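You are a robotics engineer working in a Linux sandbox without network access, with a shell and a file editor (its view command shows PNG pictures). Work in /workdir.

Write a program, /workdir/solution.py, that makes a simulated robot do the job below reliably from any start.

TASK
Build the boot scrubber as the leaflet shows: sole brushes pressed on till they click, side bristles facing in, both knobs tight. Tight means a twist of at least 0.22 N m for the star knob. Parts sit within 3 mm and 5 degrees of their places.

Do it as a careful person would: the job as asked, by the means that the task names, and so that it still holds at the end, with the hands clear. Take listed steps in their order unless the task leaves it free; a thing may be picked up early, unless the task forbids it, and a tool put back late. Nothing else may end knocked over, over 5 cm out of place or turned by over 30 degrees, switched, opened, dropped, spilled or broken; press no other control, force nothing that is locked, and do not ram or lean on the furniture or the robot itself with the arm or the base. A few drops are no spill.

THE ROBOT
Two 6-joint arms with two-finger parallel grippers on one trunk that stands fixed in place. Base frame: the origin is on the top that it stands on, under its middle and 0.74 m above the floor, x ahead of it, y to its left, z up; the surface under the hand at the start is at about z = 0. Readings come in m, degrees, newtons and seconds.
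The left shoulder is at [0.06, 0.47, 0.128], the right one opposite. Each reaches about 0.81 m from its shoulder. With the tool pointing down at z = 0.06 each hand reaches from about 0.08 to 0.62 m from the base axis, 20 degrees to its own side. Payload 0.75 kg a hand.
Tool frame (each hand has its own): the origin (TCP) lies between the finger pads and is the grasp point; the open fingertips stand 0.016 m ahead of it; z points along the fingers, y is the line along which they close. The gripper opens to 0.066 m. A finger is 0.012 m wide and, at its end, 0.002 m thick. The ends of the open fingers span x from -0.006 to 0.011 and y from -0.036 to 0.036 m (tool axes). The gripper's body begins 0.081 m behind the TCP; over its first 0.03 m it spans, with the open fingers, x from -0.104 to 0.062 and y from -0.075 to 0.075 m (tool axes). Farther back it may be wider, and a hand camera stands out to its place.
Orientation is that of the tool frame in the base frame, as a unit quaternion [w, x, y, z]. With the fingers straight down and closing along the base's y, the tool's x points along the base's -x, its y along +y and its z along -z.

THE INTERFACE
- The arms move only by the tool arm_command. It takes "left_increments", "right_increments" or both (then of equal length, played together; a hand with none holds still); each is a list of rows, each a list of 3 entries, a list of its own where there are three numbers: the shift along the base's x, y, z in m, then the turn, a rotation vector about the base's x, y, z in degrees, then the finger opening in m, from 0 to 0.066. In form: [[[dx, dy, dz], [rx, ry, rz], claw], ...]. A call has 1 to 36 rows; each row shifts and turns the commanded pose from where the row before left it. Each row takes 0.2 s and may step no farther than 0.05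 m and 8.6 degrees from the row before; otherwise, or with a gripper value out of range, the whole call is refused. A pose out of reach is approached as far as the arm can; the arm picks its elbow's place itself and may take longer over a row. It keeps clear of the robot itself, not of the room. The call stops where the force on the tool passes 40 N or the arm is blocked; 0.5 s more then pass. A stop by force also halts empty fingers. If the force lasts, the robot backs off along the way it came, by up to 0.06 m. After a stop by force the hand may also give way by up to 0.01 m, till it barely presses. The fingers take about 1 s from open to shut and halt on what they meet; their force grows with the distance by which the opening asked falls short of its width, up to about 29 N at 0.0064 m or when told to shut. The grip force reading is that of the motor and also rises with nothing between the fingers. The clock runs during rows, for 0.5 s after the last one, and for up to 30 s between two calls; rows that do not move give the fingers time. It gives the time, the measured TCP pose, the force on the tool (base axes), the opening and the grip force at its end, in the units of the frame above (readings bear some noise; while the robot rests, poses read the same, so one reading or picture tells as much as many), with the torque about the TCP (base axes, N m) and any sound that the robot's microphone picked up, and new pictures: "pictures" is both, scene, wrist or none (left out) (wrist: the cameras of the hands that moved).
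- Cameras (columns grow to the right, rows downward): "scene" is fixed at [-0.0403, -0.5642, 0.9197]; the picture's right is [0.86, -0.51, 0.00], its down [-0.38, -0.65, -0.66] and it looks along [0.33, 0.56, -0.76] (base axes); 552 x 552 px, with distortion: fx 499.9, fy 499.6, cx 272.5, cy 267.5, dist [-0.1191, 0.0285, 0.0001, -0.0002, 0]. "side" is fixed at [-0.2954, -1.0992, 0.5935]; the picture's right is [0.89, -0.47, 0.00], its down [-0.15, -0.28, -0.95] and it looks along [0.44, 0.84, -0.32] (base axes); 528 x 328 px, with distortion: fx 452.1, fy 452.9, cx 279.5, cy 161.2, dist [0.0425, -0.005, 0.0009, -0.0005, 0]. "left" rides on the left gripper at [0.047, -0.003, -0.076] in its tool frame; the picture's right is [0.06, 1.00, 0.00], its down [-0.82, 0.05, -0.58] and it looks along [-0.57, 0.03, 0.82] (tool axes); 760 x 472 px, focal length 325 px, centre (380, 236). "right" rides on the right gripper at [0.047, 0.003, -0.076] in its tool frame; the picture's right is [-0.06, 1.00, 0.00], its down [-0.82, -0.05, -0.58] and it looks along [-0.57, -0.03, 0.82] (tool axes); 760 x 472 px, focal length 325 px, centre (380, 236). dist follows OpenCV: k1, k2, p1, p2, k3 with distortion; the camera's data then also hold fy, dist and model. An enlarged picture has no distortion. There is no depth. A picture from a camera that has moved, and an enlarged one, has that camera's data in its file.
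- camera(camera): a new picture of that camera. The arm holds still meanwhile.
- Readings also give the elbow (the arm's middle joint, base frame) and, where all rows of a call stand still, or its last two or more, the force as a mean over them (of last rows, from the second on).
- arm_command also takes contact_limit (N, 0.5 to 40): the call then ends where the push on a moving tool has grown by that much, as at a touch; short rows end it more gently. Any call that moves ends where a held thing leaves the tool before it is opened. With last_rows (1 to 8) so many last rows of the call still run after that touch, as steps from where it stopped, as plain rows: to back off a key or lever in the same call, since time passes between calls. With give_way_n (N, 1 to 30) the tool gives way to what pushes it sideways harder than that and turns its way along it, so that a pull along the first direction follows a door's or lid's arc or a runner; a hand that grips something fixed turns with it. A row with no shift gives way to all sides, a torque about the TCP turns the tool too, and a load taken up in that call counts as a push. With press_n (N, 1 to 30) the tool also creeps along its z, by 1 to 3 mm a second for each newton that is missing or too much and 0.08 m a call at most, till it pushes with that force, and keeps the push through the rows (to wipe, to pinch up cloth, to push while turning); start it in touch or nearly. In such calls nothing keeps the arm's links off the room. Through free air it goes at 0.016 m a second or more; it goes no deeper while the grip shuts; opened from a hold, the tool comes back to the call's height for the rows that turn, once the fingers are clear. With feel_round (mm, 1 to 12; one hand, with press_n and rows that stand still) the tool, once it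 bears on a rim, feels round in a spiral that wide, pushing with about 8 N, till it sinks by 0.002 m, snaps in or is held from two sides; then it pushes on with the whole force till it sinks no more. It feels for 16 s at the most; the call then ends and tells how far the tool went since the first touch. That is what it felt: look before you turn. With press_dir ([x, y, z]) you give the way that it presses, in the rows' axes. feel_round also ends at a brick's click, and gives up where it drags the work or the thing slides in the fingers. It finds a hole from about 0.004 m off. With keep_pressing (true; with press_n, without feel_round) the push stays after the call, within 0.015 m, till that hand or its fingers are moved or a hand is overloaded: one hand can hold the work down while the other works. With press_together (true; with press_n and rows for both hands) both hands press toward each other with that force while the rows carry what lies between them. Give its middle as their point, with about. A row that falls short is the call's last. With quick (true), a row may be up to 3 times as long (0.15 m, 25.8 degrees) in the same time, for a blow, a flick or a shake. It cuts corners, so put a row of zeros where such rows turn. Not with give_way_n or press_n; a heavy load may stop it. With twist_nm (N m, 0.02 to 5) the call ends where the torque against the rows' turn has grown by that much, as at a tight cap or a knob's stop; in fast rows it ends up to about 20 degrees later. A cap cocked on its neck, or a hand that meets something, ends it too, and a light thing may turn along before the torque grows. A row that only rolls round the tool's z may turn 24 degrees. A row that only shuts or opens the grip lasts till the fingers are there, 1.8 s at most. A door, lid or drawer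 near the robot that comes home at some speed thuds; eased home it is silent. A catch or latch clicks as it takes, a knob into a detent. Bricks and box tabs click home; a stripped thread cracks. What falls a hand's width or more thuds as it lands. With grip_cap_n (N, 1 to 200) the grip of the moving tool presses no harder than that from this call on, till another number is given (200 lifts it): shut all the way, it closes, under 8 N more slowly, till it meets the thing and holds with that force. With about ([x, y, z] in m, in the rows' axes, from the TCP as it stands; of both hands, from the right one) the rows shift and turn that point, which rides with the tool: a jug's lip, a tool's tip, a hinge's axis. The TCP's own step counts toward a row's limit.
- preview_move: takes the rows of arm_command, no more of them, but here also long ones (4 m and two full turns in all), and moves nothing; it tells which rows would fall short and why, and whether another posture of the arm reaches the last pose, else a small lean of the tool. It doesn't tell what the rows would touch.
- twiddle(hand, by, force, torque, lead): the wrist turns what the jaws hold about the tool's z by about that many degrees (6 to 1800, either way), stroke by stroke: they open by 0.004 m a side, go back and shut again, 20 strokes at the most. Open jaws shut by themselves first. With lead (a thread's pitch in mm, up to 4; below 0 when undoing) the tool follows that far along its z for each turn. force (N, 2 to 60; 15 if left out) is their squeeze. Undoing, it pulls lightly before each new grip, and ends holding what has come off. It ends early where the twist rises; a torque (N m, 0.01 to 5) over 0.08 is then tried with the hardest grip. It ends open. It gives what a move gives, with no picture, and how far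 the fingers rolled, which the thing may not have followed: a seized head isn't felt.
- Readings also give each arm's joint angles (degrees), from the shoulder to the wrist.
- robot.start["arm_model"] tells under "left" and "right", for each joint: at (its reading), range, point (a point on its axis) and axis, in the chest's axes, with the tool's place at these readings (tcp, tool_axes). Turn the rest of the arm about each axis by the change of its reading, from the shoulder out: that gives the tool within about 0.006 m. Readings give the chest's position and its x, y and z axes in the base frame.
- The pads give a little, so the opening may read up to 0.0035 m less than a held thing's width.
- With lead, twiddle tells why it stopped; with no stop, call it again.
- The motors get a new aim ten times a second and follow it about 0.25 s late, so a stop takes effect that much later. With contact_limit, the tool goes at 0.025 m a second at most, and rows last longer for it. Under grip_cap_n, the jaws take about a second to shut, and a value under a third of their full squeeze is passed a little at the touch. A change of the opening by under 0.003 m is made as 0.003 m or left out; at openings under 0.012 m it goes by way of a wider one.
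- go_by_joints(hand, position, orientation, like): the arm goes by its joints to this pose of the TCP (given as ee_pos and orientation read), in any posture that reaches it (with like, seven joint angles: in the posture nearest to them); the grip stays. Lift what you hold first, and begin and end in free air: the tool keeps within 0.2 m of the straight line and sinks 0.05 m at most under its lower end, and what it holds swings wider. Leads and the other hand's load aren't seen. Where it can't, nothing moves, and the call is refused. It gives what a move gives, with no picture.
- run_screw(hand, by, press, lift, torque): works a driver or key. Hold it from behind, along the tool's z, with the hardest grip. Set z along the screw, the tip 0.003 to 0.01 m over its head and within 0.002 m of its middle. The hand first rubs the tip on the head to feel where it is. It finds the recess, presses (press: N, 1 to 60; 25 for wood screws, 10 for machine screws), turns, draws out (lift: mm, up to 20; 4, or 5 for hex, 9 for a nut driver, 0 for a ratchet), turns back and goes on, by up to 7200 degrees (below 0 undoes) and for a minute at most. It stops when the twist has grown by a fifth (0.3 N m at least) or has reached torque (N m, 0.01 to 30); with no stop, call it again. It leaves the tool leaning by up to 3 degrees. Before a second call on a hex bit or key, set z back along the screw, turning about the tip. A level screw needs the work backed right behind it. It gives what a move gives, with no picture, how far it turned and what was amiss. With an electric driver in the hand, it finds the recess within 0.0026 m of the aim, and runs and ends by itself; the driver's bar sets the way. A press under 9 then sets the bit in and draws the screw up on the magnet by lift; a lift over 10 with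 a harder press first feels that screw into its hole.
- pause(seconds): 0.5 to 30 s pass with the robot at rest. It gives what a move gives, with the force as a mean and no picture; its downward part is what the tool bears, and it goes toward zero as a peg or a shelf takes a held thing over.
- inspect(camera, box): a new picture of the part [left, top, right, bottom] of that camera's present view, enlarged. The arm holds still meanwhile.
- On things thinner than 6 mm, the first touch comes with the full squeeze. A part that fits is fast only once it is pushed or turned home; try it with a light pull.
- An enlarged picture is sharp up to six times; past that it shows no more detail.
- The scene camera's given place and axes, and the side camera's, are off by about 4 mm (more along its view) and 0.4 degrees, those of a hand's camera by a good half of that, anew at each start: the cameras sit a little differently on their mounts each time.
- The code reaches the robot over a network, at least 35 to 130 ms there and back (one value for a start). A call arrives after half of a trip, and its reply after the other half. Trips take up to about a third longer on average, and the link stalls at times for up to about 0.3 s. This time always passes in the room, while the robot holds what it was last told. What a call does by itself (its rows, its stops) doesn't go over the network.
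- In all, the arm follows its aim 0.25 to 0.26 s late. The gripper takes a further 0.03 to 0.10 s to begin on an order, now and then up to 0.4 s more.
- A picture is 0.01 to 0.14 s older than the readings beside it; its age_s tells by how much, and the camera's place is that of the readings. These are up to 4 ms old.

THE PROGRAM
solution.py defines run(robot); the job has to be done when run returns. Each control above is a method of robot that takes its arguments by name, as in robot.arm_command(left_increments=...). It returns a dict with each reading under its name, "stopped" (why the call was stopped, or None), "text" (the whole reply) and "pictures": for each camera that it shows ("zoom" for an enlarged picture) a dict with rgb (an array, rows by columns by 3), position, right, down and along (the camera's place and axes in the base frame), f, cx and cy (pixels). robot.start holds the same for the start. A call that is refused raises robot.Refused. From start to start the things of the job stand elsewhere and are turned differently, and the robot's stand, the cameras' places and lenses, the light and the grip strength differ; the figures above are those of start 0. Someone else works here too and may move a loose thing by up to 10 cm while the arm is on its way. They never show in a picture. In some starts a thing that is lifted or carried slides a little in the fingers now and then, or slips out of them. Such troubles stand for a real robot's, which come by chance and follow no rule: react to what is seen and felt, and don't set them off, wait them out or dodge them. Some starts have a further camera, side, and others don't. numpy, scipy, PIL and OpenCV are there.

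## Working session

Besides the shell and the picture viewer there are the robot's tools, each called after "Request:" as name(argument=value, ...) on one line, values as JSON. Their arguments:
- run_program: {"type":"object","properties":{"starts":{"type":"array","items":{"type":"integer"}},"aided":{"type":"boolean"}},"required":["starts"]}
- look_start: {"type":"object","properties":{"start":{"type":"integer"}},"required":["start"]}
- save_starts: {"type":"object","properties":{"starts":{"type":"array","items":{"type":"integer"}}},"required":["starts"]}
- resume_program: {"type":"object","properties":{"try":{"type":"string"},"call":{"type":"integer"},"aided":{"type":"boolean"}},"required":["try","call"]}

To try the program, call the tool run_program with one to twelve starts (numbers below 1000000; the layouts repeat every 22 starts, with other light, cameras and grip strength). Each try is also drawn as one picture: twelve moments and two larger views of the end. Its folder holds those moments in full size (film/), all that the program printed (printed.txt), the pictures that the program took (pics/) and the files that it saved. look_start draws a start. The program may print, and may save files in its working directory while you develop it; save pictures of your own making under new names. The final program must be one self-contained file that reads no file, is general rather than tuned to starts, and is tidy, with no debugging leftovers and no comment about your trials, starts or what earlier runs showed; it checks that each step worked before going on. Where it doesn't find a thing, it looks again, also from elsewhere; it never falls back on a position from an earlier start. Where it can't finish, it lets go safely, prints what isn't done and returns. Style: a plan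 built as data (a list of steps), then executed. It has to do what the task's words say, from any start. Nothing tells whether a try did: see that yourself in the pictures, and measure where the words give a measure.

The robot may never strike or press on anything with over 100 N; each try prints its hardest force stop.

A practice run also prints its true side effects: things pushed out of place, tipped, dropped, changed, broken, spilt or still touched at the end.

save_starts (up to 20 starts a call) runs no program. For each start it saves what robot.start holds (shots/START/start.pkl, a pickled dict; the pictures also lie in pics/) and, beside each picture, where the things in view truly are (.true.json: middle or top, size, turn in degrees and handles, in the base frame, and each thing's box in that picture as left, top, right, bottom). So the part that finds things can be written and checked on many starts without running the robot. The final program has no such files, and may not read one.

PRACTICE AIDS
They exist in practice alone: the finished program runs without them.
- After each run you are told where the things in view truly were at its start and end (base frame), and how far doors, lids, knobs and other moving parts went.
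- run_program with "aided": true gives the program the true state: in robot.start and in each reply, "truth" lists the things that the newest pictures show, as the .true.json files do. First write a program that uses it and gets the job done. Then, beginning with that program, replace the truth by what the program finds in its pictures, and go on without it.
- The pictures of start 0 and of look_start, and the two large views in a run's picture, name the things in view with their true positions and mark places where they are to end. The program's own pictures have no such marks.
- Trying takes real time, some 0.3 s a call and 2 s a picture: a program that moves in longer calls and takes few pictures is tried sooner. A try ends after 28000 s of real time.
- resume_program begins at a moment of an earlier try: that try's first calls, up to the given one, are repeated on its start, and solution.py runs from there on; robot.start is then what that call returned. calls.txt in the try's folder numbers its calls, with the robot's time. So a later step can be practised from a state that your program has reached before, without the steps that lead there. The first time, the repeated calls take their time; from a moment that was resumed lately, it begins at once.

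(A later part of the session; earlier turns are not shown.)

```bash
cd /workdir; cat tmp/r1.txt | tail -40; ps aux | grep python | head; wc -l src/*; ls runs | tail -15
```

```text
038_start65 56 mud bar 7 hand None -> <435.7 107.6 9.2|y-1.3 t1.7>
038_start65 119 black sole brush 2 hand <282.9 396.8 22.3|y-3.0 t92.4> -> <283.5 355.6 5.5|y-179.9 t0.2>
038_start65 268 mud bar 7 scene None -> <436.3 107.6 9.4|y-1.3 t1.6>
038_start65 283 mud bar 7 scene None -> <435.8 107.4 9.2|y-1.3 t1.8>
038_start65 324 mud bar 7 scene None -> <436.0 106.9 10.1|y178.7 t1.6>
038_start65 331 mud bar 2 hand None -> <437.5 107.2 13.0|y178.5 t0.3>
agent    22082  0.0  0.0   4320  2616 ?        S    07:53   0:00 grep python
   66 src/a_geom.py
  387 src/b_vision.py
  150 src/c_parts.py
   78 src/d_kin.py
  224 src/e_arm.py
  325 src/f_bench.py
  302 src/g_work.py
  311 src/h_job.py
 1843 total
033_start39
034_start33
035_start33
036_start32
037_start44
037_start52
038_start46
038_start49
038_start51
038_start57
038_start58
038_start59
038_start63
038_start64
038_start65
```

```bash
cd /workdir; cat src/g_work.py
```

```text
# ---------------------------------------------------------------- picking up and setting down

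LIFT, CELL, STEEPEST = 0.06, 0.005, -0.45
IN_HAND_DOUBT = (4, 0.5, 1), (0.5, 4, 0.5)


class Move:
    """An arm, a grip (the tool's pose in the thing's axes), the openings for taking and letting go, and where the thing goes."""

    def __init__(self, arm, grip_pose, width, taking, leaving, target):
        self.arm, self.grip, self.width, self.taking, self.leaving, self.target = arm, grip_pose, width, taking, leaving, target


def raised(place, height):
    return pose(height * Z) @ place


class Handler(Bench):
    """Finds, picks up, turns and sets down the loose parts."""

    def stance(self, arm, tool, thing, rise):
        """The cost of working at this pose of the tool, with room to back off and to rise; None if out of reach."""
        if tool[2, 2] > STEEPEST:
            return None
        postures = []
        for place in (tool, tool @ thing.kind.back_off, raised(tool, rise)):
            postures.append(arm.reach(place))
            if postures[-1] is None or np.abs(postures[-1] - postures[0]).max() > 45:
                return None
        return 2 * max(arm.strain(q) for q in postures) + abs(postures[0][3]) / 60

    def leeway(self, arm, tool, thing, openings, rise):
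        """The first of these openings that is clear of all else at this pose, and a cost for a close shave; None if none is."""
        away, gaps = (tool @ thing.kind.back_off, raised(tool, rise)), []
        if any(self.clearance(arm, arm.reach(place), openings[-1], (thing,)) < 0.006 for place in away):
            return None
        for k, opening in enumerate(openings):
            gaps.append((min(0.008, self.clearance(arm, arm.reach(tool), opening, (thing,))) - k * MM, k))
            if gaps[-1][0] >= 0.004:
                break
        gap, k = max(gaps)
        if gap + k * MM < 0.0015 or not all(arm.allows(place, openings[k]) for place in (tool, *away)):
            return None
        return openings[k], (0.008 - gap) / 0.003

    def plan(self, thing, place, grips, targets, rise, accept=lambda target: True, lift=LIFT):
        """The cheapest move of a thing from a pose to one of the (target, cost) pairs; None if there is none."""
        picks = [(grips[index][2] + at_pick, arm, index) for arm in self.arms.values() for index in range(len(grips))
                 for at_pick in [self.stance(arm, place @ grips[index][0], thing, lift)] if at_pick is not None]
        accepted = functools.cache(lambda k: accept(targets[k][0]))
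        best, limit, least = None, np.inf, min(extra for _, extra in targets)
        for at_pick, arm, index in sorted(picks, key=lambda option: option[0]):
            grip_pose, width, _ = grips[index]
            openings = [min(WIDE, width + spare) for spare in (0.022, 0.015, 0.009)]
            taking = at_pick + least < limit and self.leeway(arm, place @ grip_pose, thing, openings, lift)
            if not taking:
                continue
            posture = arm.reach(place @ grip_pose)
            options = [(at_pick + taking[1] + extra + at_target + np.abs(arm.reach(target @ grip_pose) - posture).max() / 200, k)
                       for k, (target, extra) in enumerate(targets)
                       for at_target in [self.stance(arm, target @ grip_pose, thing, rise)] if at_target is not None]
            for cost, k in sorted(options):
                target = targets[k][0]
                leaving = cost < limit and self.leeway(arm, target @ grip_pose, thing, [width + 0.011, width + 0.007], rise)
                if leaving and cost + leaving[1] < limit + 0.5 and accepted(k):
                    best, limit = Move(arm, grip_pose, width, taking[0], leaving[0], target), cost + leaving[1] - 0.5
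        if rise == 0.04 or sys._getframe(1).f_code.co_name != "leads_on": note("plan", thing.kind.name, len(picks), *([round(limit, 1), best.arm.side, fmt(best.grip), fmt(best.target), best.taking, best.leaving] if best else []))  #D
        return best

    def levels(self):
        """The flat tops that things can stand on: the pose of each, its half sizes and its paint."""
        levels = [(np.eye(4), (1, 1), STEEL), (self.frame.place @ at(z=PLATE_TOP), (0.127, 0.102), GREEN)]
        if self.board.place is not None:
            levels.append((self.board.place @ at(z=BOARD_TOP), (0.082, 0.117), WOOD))
        if len(self.soles()) == 3:
            levels.append((self.frame.place @ at(0, ROW_Y, PLATE_TOP + SOLE_TOP), (0.064, 0.072), None))
        return levels

    def ground(self, thing):
        """Measures a thing anew as standing on the level under it, if it was seen within a few mm of that or below."""
        kind = thing.kind
        heights = np.sort(carry(thing.place, kind.shape.corners)[:, 2])
        level = max(place[2, 3] for place, half, _ in self.levels() if (np.abs(carry(inv(place), thing.middle)[:2]) < half).all())
        flat = heights[3] - heights[0] < 0.003
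        if heights[0] < (level + 0.0045 if flat else 0):
            guess = raised(thing.place, level - heights[:4].mean() if flat else -heights[0])
            thing.place = Fit(kind.shape, guess, thing.views, kind.doubt(guess, 0.2), self.shapes((thing,)), (5, 2.5, 1.2)).place
        note("ground", level, heights[:4] * 1000, thing.place)  #D

    def level_places(self, thing, views):
        """For each level that things can be set on: its height, and maps of where it is and of the room above it."""
        cells = grid(*WORK_AREA, CELL)
        size = len(np.unique(cells[:, 1])), len(np.unique(cells[:, 0]))
        shapes = self.shapes((thing,)) + self.room[1:] + [arm.body()[0] for arm in self.arms.values()]
        for place, half, paint in self.levels():
            height = place[2, 3]
            points = cells + height * Z
            ground, right, seen = (np.abs(carry(inv(place), points)[:, :2]) < half).all(1), 0, 0
            for view in views if paint is not None else ():
                eye, pixels = view.camera[:3, 3], view.project(points)
                shown = view.shows(pixels) & (cast(self.shapes(), eye, points + 0.003 * Z - eye)[0] > 1)
                right, seen = right + shown * pick(view.paints[paint], pixels), seen + shown
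            free = np.pad(np.ones(np.subtract(size, 2), np.uint8), 1)
            for corners in (carry(where, solid.corners) for shape, where in shapes for solid in shape.solids):
                if corners[:, 2].max() > height + 0.004 and corners[:, 2].min() < height + 0.07:
                    cv2.fillConvexPoly(free, cv2.convexHull(np.int32(((corners - cells[0])[:, :2] / CELL).round())), 0)
            ground = cv2.medianBlur(np.float32(ground & (right >= 0.5 * seen)).reshape(size), 3)
            yield height, ground, cv2.distanceTransform(free, cv2.DIST_L2, 5) * CELL

    def free_places(self, thing, rests, levels):
        """Poses in which a thing could be set down, each with a cost, the cheapest first."""
        spots, found = grid(*WORK_AREA, 3 * CELL), []
        for (height, ground, room), yaw in itertools.product(levels, range(0, 360, 15)):
            for rest in rests:
                place = turn(Z, yaw) @ rest
                low, high = (extreme(carry(rest, thing.kind.shape.corners), axis=0) for extreme in (np.min, np.max))
                outline = np.array([(x, y, 0) for x in np.linspace(low[0], high[0], 5) for y in np.linspace(low[1], high[1], 9)])
                middle = outline.mean(0)
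                whole, core = (((spots - spots[0])[:, None] + carry(turn(Z, yaw), middle + (outline - middle) * scale))[..., :2] / CELL
                               for scale in (1, 0.8))
                gaps = pick(room, whole, cv2.BORDER_CONSTANT).min(1)
                good = np.flatnonzero((pick(ground, core, cv2.BORDER_CONSTANT).min(1) > 0.5) & (gaps > 0.009))
                costs = 0.03 / gaps[good] + np.linalg.norm(spots[good] - thing.middle, axis=1) + self.chance.random(len(good))
                found += [(pose(spots[i] + height * Z) @ place, cost) for i, cost in zip(good, costs)]
        return sorted(found, key=lambda option: option[1])

    def plan_stage(self, thing, goals, rise):
        """A move that sets a thing down where, and in a way that, it is nearer to being fitted; None if there is none."""
        kind, levels = thing.kind, list(self.level_places(thing, thing.views + self.last_overview))

        def leads_on(target):
            place = kind.settled(target)
            if any(place[2, :3] @ (rest @ twin)[2, :3] > 0.99 for rest in kind.stages[0] for twin in kind.twins):
                return self.plan(thing, place, kind.fitting, goals, rise) is not None
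            return self.plan(thing, place, kind.grips, [(place, 0)], 0) is not None

        as_it_lies = [kind.lying(pose(rotation=thing.place[:3, :3]))]
        for stage, grips in [*((stage, kind.grips) for stage in kind.stages), (as_it_lies, kind.grips + kind.leaning)]:
            grips = [g for g in grips if any(self.stance(arm, thing.place @ g[0], thing, LIFT) is not None for arm in self.arms.values())]
            steepness = [min([(rest @ g[0])[2, 2] for g in grips], default=0) for rest in stage]
            rests = [stage[k] for k in np.argsort(steepness) if steepness[k] < STEEPEST]
            for start in range(0, len(rests), 3):
                places = self.free_places(thing, rests[start:start + 3], levels)
                note("stage", len(rests), len(places))  #D
                for count in (150, 600):
                    batch = places[:count // 3] + places[count // 3::len(places) // count + 1]
                    move = batch and self.plan(thing, thing.place, grips, batch, 0.04, leads_on)
                    if move:
                        return move
        return None

    def set_down(self, move):
        arm, (thing, hold) = move.arm, move.arm.load
        tool = move.target @ inv(hold)
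        self.travel(arm, arm.reach(raised(tool, 0.04)))
        self.check_grip(move)
        arm.close_in(tool, -Z, (20, 9))
        for height in (2, -2, -5):
            arm.close_in(tool, -Z, (height,), free=False)
            note("set", height, e6(arm.tool, tool), arm.force)  #D
            if offset(arm.tool, tool)[2] > (height + 2.5) * MM:
                break
        arm.relax()
        self.let_go(move)
        thing.place = thing.kind.settled(thing.place)

    def nearest_arm(self, thing):
        return min(self.arms.values(), key=lambda arm: np.linalg.norm(thing.middle - arm.linkage.shoulder) - 0.05 * (arm is self.left))

    def look_round(self, thing, arm, elevation=62):
        """Views of a thing from two opposite sides."""
        if thing.kind is KNOB:
            distance, across = 0.2, heading(thing.middle - arm.linkage.shoulder) + 90
        else:
            distance, across = 0.27, heading(thing.place[:3, 0 if thing.kind is BAR else 1]) + 90
        across += self.chance.uniform(-40, 40) * (self.setbacks > 0)
        return self.look(arm, thing.middle, distance, (across, across + 180), elevation)

    def still_perched(self, thing):
        """Whether a thing that was left on the frame or on another part is still there; measures it anew if so."""
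        shape, others = thing.kind.shape, self.shapes((thing,))
        on_frame = (np.abs(carry(inv(self.frame.place), thing.middle)[:2]) < FRAME.shape.box[1][:2]).all()
        if not on_frame or (thing.kind is not BAR and carry(thing.place, shape.corners)[:, 2].min() < 0.015):
            return False
        fit = Fit(shape, sharpen(shape, thing.place, thing.views, 0.008), thing.views, (5, 5), others)
        note("perched", fit.quality, fit.place)  #D
        thing.place = fit.place
        return fit.quality > 0.4 and agreement(shape, fit.place, thing.views, thing.kind.paint, others)[0] > 0.6

    def examine(self, thing):
        """Looks closely at a thing, and all round if it isn't where it was."""
        for attempt in range(3):
            if thing.place is None:
                self.take_stock(self.overview() + (self.tour() if attempt else []))
            if thing.place is not None:
                middle, thing.views = thing.middle, self.look_round(thing, self.nearest_arm(thing))
                area = [(v - 0.05, v + 0.05) for v in middle[:2]]
                found = thing.views and (self.still_perched(thing) or self.seek(thing, thing.views, area))
                snap(thing.kind.name[:5], thing.views, [(thing.kind.shape, thing.place)] if found else [], middle)  #D
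                if found:
                    return self.ground(thing)
                thing.place = None
        raise Setback(f"the {thing.kind.name} wasn't found")

    def grasp(self, thing, move):
        """Checks from just above that the thing is still there, and grips it."""
        arm, kind = move.arm, thing.kind
        self.make_room(arm)
        self.travel(arm, arm.reach(thing.place @ move.grip @ kind.back_off), WIDE)
        views = [self.hand_view(arm)] + [view.seen_from(view.camera, (1.5, 0.3)) for view in thing.views]
        fit = Fit(kind.shape, thing.place, views, kind.doubt(thing.place, 0.3), self.shapes((thing,)), (6, 3, 1.5))
        note("pre", fit.place, fit.qualities, e6(fit.place, thing.place))  #D
        snap("pre", views[:1], [(kind.shape, fit.place)])  #D
        if fit.qualities[0] < 0.3:
            thing.place = None
            raise Setback(f"the {kind.name} has moved")
        thing.place, tool = fit.place, fit.place @ move.grip
        arm.claw = move.taking
        arm.close_in(tool, tool[:3, 2], kind.back_off[2, 3] / MM * np.array([-0.73, -0.53]))
        arm.close_in(tool, tool[:3, 2], (0,), free=False, contact_limit=20)
        miss = offset(inv(tool) @ arm.tool, np.eye(4))
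        note("at grip", miss * 1000, arm.force)  #D
        if np.linalg.norm(miss[:3]) > 0.006:
            raise Setback(f"the fingers didn't get round the {kind.name}")
        arm.fingers(0)
        note("shut", arm.opening, move.width, arm.force, e6(arm.tool, tool))  #D
        return inv(move.grip @ shift(miss[0], 0, miss[2]))

    def take(self, thing, move):
        arm = move.arm
        arm.load = thing, self.grasp(thing, move)
        self.last_move, move.source = move, thing.place
        self.check_grip(move)
        arm.go(raised(arm.tool, LIFT), 0.012)
        thing.place = None
        note("lifted", arm.opening, arm.force)  #D
        self.check_grip(move)

    @staticmethod
    def check_grip(move):
        if not max(0.0008, move.width - 0.009) < move.arm.opening < move.width + 0.005:
            raise Setback("the part isn't held as it should be")

    @staticmethod
    def let_go(move):
        arm, (thing, hold) = move.arm, move.arm.load
        thing.place, arm.load = arm.tool @ hold, None
        arm.fingers(move.leaving)
        note("let go", thing.place, arm.force, arm.clicks)  #D
        arm.go(arm.tool @ thing.kind.back_off, 0.01)

    def check_frame(self):
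        """Makes sure by the scene camera where the frame is, and with it what is fitted to it."""
        view = self.scene_view(carry(self.frame.place, FRAME.shape.corners))
        fit = Fit(FRAME.shape, self.frame.place, [view], ((5, 5, 0.1), (0.05, 0.05, 2)), self.shapes((self.frame,)))
        note("frame", fit.quality, e6(fit.place, self.frame.place))  #D
        if fit.quality > 0.4:
            self.frame.place = fit.place
        else:
            was = self.frame.place
            if not self.seek(self.frame, self.overview()):
                self.frame.place = was
                raise Setback("the frame wasn't found")
        for thing in self.parts:
            if thing.fitted:
                thing.place = self.frame.place @ thing.seat

    def measure(self, thing, guess, views, doubt, axes, more=()):
        """Fits the frame and a part near it to views by a hand and one by the scene camera, all as the first view has them.

        more: further views of the frame alone, from nearly the same posture as the first.
        """
        shape, others = thing.kind.shape, self.shapes((self.frame, thing))
        views = [*views, self.scene_view(np.vstack([carry(self.frame.place, FRAME.shape.corners), carry(guess, shape.corners)]))]
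        bare = [view.without([(shape, guess)], 6).seen_from(view.camera, (2, 0.2) if k else (0.01, 0.001)) for k, view in enumerate(views)]
        frame = Fit(FRAME.shape, self.frame.place, bare + [view.seen_from(view.camera, (0.3, 0.05)) for view in more],
                    ((3, 3, 1), (0.3, 0.3, 1)), others, (6, 3, 1.5))
        views = [view.seen_from(frame.cameras[k], (0.3, 0.01) if k else (0.5, 0.05)) for k, view in enumerate(views)]
        part = Fit(shape, guess, views, doubt, others + [(FRAME.shape, frame.place)], axes=axes)
        note("measure", frame.qualities, e6(frame.place, self.frame.place), part.qualities, e6(inv(axes) @ part.place, inv(axes) @ guess))  #D
        snap("hover", [v.seen_from(c) for v, c in zip(views, part.cameras)], [(shape, part.place), (FRAME.shape, frame.place)])  #D
        if frame.quality < 0.3:
            raise Setback("the frame has moved")
        return frame, part

    def line_up(self, move, seat, rise):
        """Holds the part over its seat, measures it and the frame there, and gives the tool's pose that seats it."""
        arm, (thing, hold) = move.arm, move.arm.load
        self.check_frame()
        hover, more = raised(self.frame.place @ seat, rise) @ inv(hold), []
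        higher = first(q for height in (0.07, 0.04) for q in [arm.reach(raised(hover, height))]
                       if q is not None and self.clearance(arm, q, arm.opening, load=arm.load) > 0.012)
        if higher is not None:
            self.travel(arm, higher)
            more = [self.hand_view(arm).without([(thing.kind.shape, arm.tool @ hold)], 6)]
        self.travel(arm, arm.reach(hover))
        self.check_grip(move)
        frame, part = self.measure(thing, arm.tool @ hold, [self.hand_view(arm)], IN_HAND_DOUBT, arm.tool, more)
        arm.load = thing, inv(arm.tool) @ part.place
        return frame.place @ seat @ inv(arm.load[1])
```

```bash
cd /workdir; cat src/h_job.py
```

```text
# ---------------------------------------------------------------- fitting the parts

EASY_PUSH, TIGHT_ENOUGH, STROKE, KNOB_OPENING = 5, 0.38, 240, 0.054


class Fitter(Handler):
    """Brings each part to its seat on the frame and makes it fast."""

    def __init__(self, robot):
        super().__init__(robot)
        self.placed, self.last_move = {}, None
        self.bar_ends = itertools.cycle([at(90), turn(Z, 180) @ at(90)])

    def fetch(self, thing, seat, step):
        """Picks a part up in a grip that suits its seat, setting it down on the way as often as that takes."""
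        for _ in range(5):
            self.examine(thing)
            goals = [(self.frame.place @ seat @ twin, 0) for twin in thing.kind.twins]
            move = self.plan(thing, thing.place, thing.kind.fitting, goals, step.rise * MM)
            if move:
                self.take(thing, move)
                return move
            move = self.plan_stage(thing, goals, step.rise * MM)
            if not move:
                break
            self.take(thing, move)
            self.set_down(move)
        raise Setback(f"there is no way to get hold of the {thing.kind.name}")

    # ---- ways of joining; tool is the pose of the tool that seats the held part

    @staticmethod
    def height(arm, tool):
        return offset(arm.tool, tool)[2] / MM

    def tip_in(self, arm, tool, meet):
        """Starts the bar in its slots: one end first, which is pushed against its slot's end while the other is lowered."""
        hold = arm.load[1] @ next(self.bar_ends)

        def held(along, aside, height, swing, tilt):
            return tool @ hold @ at(along, aside, height) @ turn(Z, swing) @ turn(Y, tilt) @ inv(hold)

        arm.close_in(held(-4.5, 0, 0, 0, 4), -Z, meet + np.array([18, 10, 4]))
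        way = [held(-4.5, 1.5 * np.sin(np.pi * k / 3), meet + 2 - 8 * k / 18, 0, 4) for k in range(1, 19)]
        way += [held(along, 0, meet - 6, 0, 4) for along in range(-3, 4)]
        way += [held(3, 0, meet - 6, 0.6 * np.sin(np.pi * k / 3), 4 - 4.5 * k / 24) for k in range(1, 25)]
        arm.follow([arm.linkage.joints(place, arm.joints) for place in way], free=False)
        arm.close_in(tool, -Z, (meet - 10,), free=False)
        note("tipped", e6(arm.tool, tool), arm.force, arm.opening)  #D
        return self.height(arm, tool) < meet - 3.5

    def engage(self, arm, tool, meet):
        """Whether the held part could be started on its pins or stud, which it meets so many mm above its seat."""
        arm.close_in(tool, -Z, meet + np.array([18, 10, 4]))
        note("over", e6(arm.tool, tool))  #D
        arm.close_in(tool, -Z, (meet - 7,), free=False)
        note("lower", meet - 7, e6(arm.tool, tool), arm.force, arm.opening)  #D
        if self.height(arm, tool) > meet - 3.5:
            arm.press(7, [STILL] * 3, feel_round=4)
            note("felt", e6(arm.tool, tool), arm.force, arm.opening)  #D
        return self.height(arm, tool) < meet - 3.5 and np.linalg.norm(offset(arm.tool, tool)[:2]) < 0.006

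    def clicked(self):
        """How many more things were heard to click home, and not to come off again, than there are sole brushes fitted."""
        return self.left.clicks + self.right.clicks - len(self.soles())

    def click_home(self, arm, tool):
        if self.height(arm, tool) > 2:
            arm.close_in(tool, -Z, (0,), free=False)
        for force in (16, 30, 30, 30):
            if self.clicked() < 1:
                arm.press(force, give_way_n=2)
                note("press", force, e6(arm.tool, tool), arm.force, arm.clicks)  #D
        clicked = self.clicked() > 0
        arm.press(EASY_PUSH, give_way_n=2)
        note("eased", e6(arm.tool, tool), arm.force, arm.clicks)  #D
        return clicked

    def press_again(self):
        """Presses the sole brushes home with shut fingers, one after the other, if one was heard to come off."""
        for sole, arm in itertools.product(reversed(self.soles()), self.arms.values()):
            tools = (sole.place @ twin @ grip((0, 0, SOLE_TOP), X, -Z, 0) for twin in sole.kind.twins)
            tool = first(tool for tool in tools if self.stance(arm, tool, sole, 0) is not None)
            if self.clicked() < 0 and tool is not None:
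                self.make_room(arm)
                self.travel(arm, arm.reach(raised(tool, 0.04)), 0)
                arm.close_in(tool, -Z, (20, 8, -2), free=False)
                for force in (16, 30, 30):
                    if self.clicked() < 0:
                        arm.press(force, give_way_n=2)
                        note("again", force, e6(arm.tool, tool), arm.force, arm.clicks)  #D
                arm.go(raised(tool, 0.04), 0.008, free=False)
                self.park(arm)
        if self.clicked() < 0:
            raise Setback("a sole brush has come off")

    def slide_home(self, arm, tool):
        """Pushes the part down gently, rocking it about the upright where it sticks."""
        heights = [self.height(arm, tool)]
        for force, rock in ((6, 0), (6, 0), (8, 0.7), (8, 1.3), (12, 1.3)):
            rows = [np.r_[0, 0, 0, np.radians(rock * way) * Z] for way in (1, 1, 1, -1, -1, -1, -1, -1, -1, 1, 1, 1)]
            arm.press(force, rows + [STILL] * 6, give_way_n=2)
            heights.append(self.height(arm, tool))
            note("slid", force, rock, e6(arm.tool, tool), arm.force, arm.opening)  #D
            if heights[-1] < 2.5 and heights[-2] - heights[-1] < 0.5:
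                break
        arm.press(1, give_way_n=1)
        note("eased", e6(arm.tool, tool), arm.force)  #D
        return heights[-1] < 3.5

    def roll_range(self, arm, knob):
        """How far the wrist may be wound back and forth from where it is, as two of its readings."""
        ends = []
        for way in (-10, 10):
            end = arm.wound
            while abs(end + way) < 168 and self.clearance(
                    arm, arm.joints + ROLL * (end + way - arm.wound) * arm.linkage.mirror, KNOB_OPENING, (knob,)) > 0.006:
                end += way
            ends.append(end)
        return ends

    def start_thread(self, arm, tool):
        room = self.roll_range(arm, arm.load[0])[1] - arm.wound
        arm.roll(min(room, STROKE), twist_nm=0.15)
        note("started", room, e6(arm.tool, tool), arm.force, arm.twist)  #D
        arm.press(1, give_way_n=1)
        return True

    def regrip(self, move, posture, degrees):
        """Lets go of the knob, winds the wrist back by whole lobes, and grips it again."""
        arm, middle = move.arm, move.arm.linkage.tool(posture)
        arm.centre_on(posture)
        arm.fingers(KNOB_OPENING)
        for swings in ((-degrees,), (60, -60), (60, -60)):
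            for swing in swings:
                arm.roll(swing)
            arm.lag = np.where(ROLL, arm.lag, arm.lag + 0.8 * (arm.aim - arm.q - arm.lag))
            note("back", e6(arm.tool, middle)[:3])  #D
            if apart(arm.tool, middle)[0] < 0.0035:
                break
            arm.centre_on(posture)
        arm.fingers(0)
        self.check_grip(move)

    def tighten(self, knob):
        """Turns a knob stroke by stroke till it meets its seat, and on in small steps till the twist is enough."""
        move = self.plan(knob, knob.place, KNOB.fitting, [(knob.place, 0)], 0, lift=0)
        if not move:
            raise Setback("there is no way to get hold of the star knob")
        arm = move.arm
        self.grasp(knob, move)
        self.check_grip(move)
        keep(self, arm=arm.side)  #D
        middle, (least, most), idle = knob.place @ move.grip, self.roll_range(arm, knob), []
        middle[2, 3] = (self.frame.place @ STUD_ENDS[0] @ move.grip)[2, 3] + 0.002
        posture = arm.linkage.joints(middle, arm.joints)
        note("range", least, most, arm.wound)  #D
        for _ in range(int(3600 / np.clip(most - least - 60, 60, STROKE))):
            met = arm.roll(min(most - arm.wound, STROKE), twist_nm=0.12)["stopped"]
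            note("stroke", arm.wound, e6(arm.tool, middle)[:3], arm.force, arm.twist, arm.opening, met and met[:30])  #D
            if not met:
                idle.append(arm.twist)
            enough = TIGHT_ENOUGH + np.clip(np.median(idle or [0.05]), 0, 0.15)
            for _ in range(12 if met else 0):
                if arm.twist < enough and arm.wound < most:
                    arm.roll(3)
                    note("nip", arm.wound, arm.twist)  #D
            if arm.twist >= enough:
                arm.fingers(KNOB_OPENING)
                arm.go(arm.tool @ KNOB.back_off, 0.01)
                knob.place = pose(knob.place[:3, 3], (arm.tool @ inv(move.grip))[:3, :3])
                return
            self.regrip(move, posture, min(STROKE, (arm.wound - least) // 60 * 60))
        raise Setback("the star knob didn't get tight")

    # ---- steps

    def put_on(self, step):
        """Fetches a part, joins it to a free seat and lets go of it."""
        self.take_stock(self.overview())
        seats = [seat for seat in step.seats if all(apart(seat, part.seat)[0] > 0.02 for part in self.placed.values())]
        seat = max(seats, key=lambda seat: np.linalg.norm((self.frame.place @ seat)[:3, 3] - self.right.linkage.shoulder))
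        spot = (self.frame.place @ seat)[:2, 3]

        def rank(part):
            if part.place is None:
                return 3 * part.tries + 2
            return -99 if np.linalg.norm(part.place[:2, 3] - spot) < 0.015 else 3 * part.tries - part.place[2, 2]

        thing = min((part for part in self.parts if part.kind is step.kind and not part.fitted), key=rank)
        thing.tries += 1
        move = self.fetch(thing, seat, step)
        seat = min((seat @ twin for twin in thing.kind.twins), key=lambda seat: apart(self.frame.place @ seat, move.target)[1])
        keep(self, seat=seat, step=PLAN.index(step))  #D
        self.join(move, seat, step)

    def join(self, move, seat, step):
        arm, thing = move.arm, move.arm.load[0]
        for _ in range(5):
            try:
                tool = self.line_up(move, seat, step.rise * MM)
                if step.start(self, arm, tool, step.meet) and step.join(self, arm, tool):
                    self.placed[step], thing.seat = thing, seat
                    return self.let_go(move)
            except Setback as trouble:
                note("trouble", trouble)  #D
                if thing.fitted:
                    raise
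            self.check_grip(move)
            sunk = (self.frame.place @ seat)[2, 3] + (step.meet + 12) * MM - (arm.tool @ arm.load[1])[2, 3]
            arm.go(raised(arm.tool, max(sunk, 0)), 0.008)
        raise Setback(f"the {thing.kind.name} wouldn't go on")

    def check_seat(self, step, highest):
        """Looks whether a step's part sits in its place, so many mm above it at the most; if not, it counts as loose."""
        thing, arm = self.placed[step], self.last_move.arm
        seat = min(step.seats, key=lambda seat: apart(seat, thing.seat)[0])
        thing.place = self.frame.place @ thing.seat if thing.place is None else thing.place
        thing.views = self.look_round(thing, arm, 50)
        self.park(arm)
        frame, part = self.measure(thing, thing.place, thing.views, ((2, 2, 4), (2, 2, 10 if thing.kind is KNOB else 2)), self.frame.place)
        found = inv(frame.place) @ part.place
        miss = min((offset(found, seat @ twin) for twin in thing.kind.twins), key=lambda miss: np.linalg.norm(miss[3:]))
        askew = np.degrees(np.linalg.norm(miss[3:5 if thing.kind is KNOB else 6]))
        note("SEAT", thing.kind.name, part.quality, miss * np.repeat([1000, 57.3], 3))  #D
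        thing.place, thing.seat = self.frame.place @ found, found
        if part.quality < 0.25 or np.linalg.norm(miss[:2]) > 0.004 or miss[2] > highest * MM or askew > 5 + highest / 2:
            del self.placed[step]
            thing.seat = None
            raise Setback(f"the {thing.kind.name} isn't in its place")

    def carry_out(self, step):
        self.check_frame()
        if step not in self.placed:
            self.put_on(step)
        if step.kind is KNOB:
            self.check_seat(step, 10)
            self.tighten(self.placed[step])
        if step.join is Fitter.click_home:
            self.press_again()
        self.check_seat(step, 4)
        self.placed[step].views = []

    def recover(self):
        """Puts back what is still held, and gets the hands clear."""
        for arm in self.arms.values():
            if arm.load:
                move = self.last_move
                try:
                    self.check_grip(move)
                    move.target, move.leaving = move.source, move.taking
                    self.set_down(move)
                except Setback:
                    if arm.load:
                        arm.load[0].place, arm.load = None, None
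            if apart(arm.tool, PARKED[arm.side])[0] > 0.03:
                arm.fingers(max(arm.claw, arm.opening + 0.012))
                backs = (arm.linkage.joints(arm.tool @ shift(z=-back), arm.joints) for back in (0.05, 0.025, 0))
                arm.follow(arm.sweep(arm.joints, first(backs)))
                self.park(arm)

    def persist(self, action, *arguments):
        """Whether an action could be brought off within a few tries."""
        for self.setbacks in range(8):
            try:
                action(*arguments)
                return True
            except (Setback, self.robot.Refused) as trouble:
                note("SETBACK", trouble)  #D
                print("Setback:", trouble)
            try:
                self.recover()
            except (Setback, self.robot.Refused) as trouble:
                note("SETBACK in recover", trouble)  #D
                print("Setback:", trouble)
        return False


# ---------------------------------------------------------------- the plan

class Step:
    """One part to fit. meet: its height over its seat, in mm, where it first touches; rise: where it is lined up."""

    def __init__(self, what, kind, seats, start, join, meet, rise):
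        self.what, self.kind, self.seats, self.start, self.join, self.meet, self.rise = what, kind, seats, start, join, meet, rise


OUTER_PINS = [at(s * PIN_GAP, ROW_Y, PLATE_TOP) for s in (-1, 1)]
FACING_IN = [at(s * STUD_X, ROW_Y, PEDESTAL_TOP + SIDE_HALF) @ turn(Z, 90 + 90 * s) for s in (-1, 1)]
STUD_ENDS = [at(s * STUD_X, ROW_Y, PEDESTAL_TOP + 2 * SIDE_HALF) for s in (-1, 1)]
PLAN = [
    Step("yellow sole brush on the middle pins", YELLOW_SOLE, [at(0, ROW_Y, PLATE_TOP)], Fitter.engage, Fitter.click_home, 12, 63),
    Step("first black sole brush on outer pins", BLACK_SOLE, OUTER_PINS, Fitter.engage, Fitter.click_home, 12, 63),
    Step("second black sole brush on outer pins", BLACK_SOLE, OUTER_PINS, Fitter.engage, Fitter.click_home, 12, 63),
    Step("mud bar in its slots", BAR, [at(0, SLOT_Y, PLATE_TOP)], Fitter.tip_in, Fitter.slide_home, 34.5, 60),
    Step("first side brush on its stud", SIDE_BRUSH, FACING_IN, Fitter.engage, Fitter.slide_home, 62.2, 88),
    Step("second side brush on its stud", SIDE_BRUSH, FACING_IN, Fitter.engage, Fitter.slide_home, 62.2, 88),
    Step("first star knob tight", KNOB, STUD_ENDS, Fitter.engage, Fitter.start_thread, 13, 36),
    Step("second star knob tight", KNOB, STUD_ENDS, Fitter.engage, Fitter.start_thread, 13, 36),
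]


def run(robot):
    fitter, to_do = Fitter(robot), list(PLAN)
    if fitter.persist(fitter.get_bearings):
        while to_do and fitter.persist(fitter.carry_out, to_do[0]):
            print("Done:", to_do.pop(0).what)
    for step in to_do:
        print("Not done:", step.what)
```

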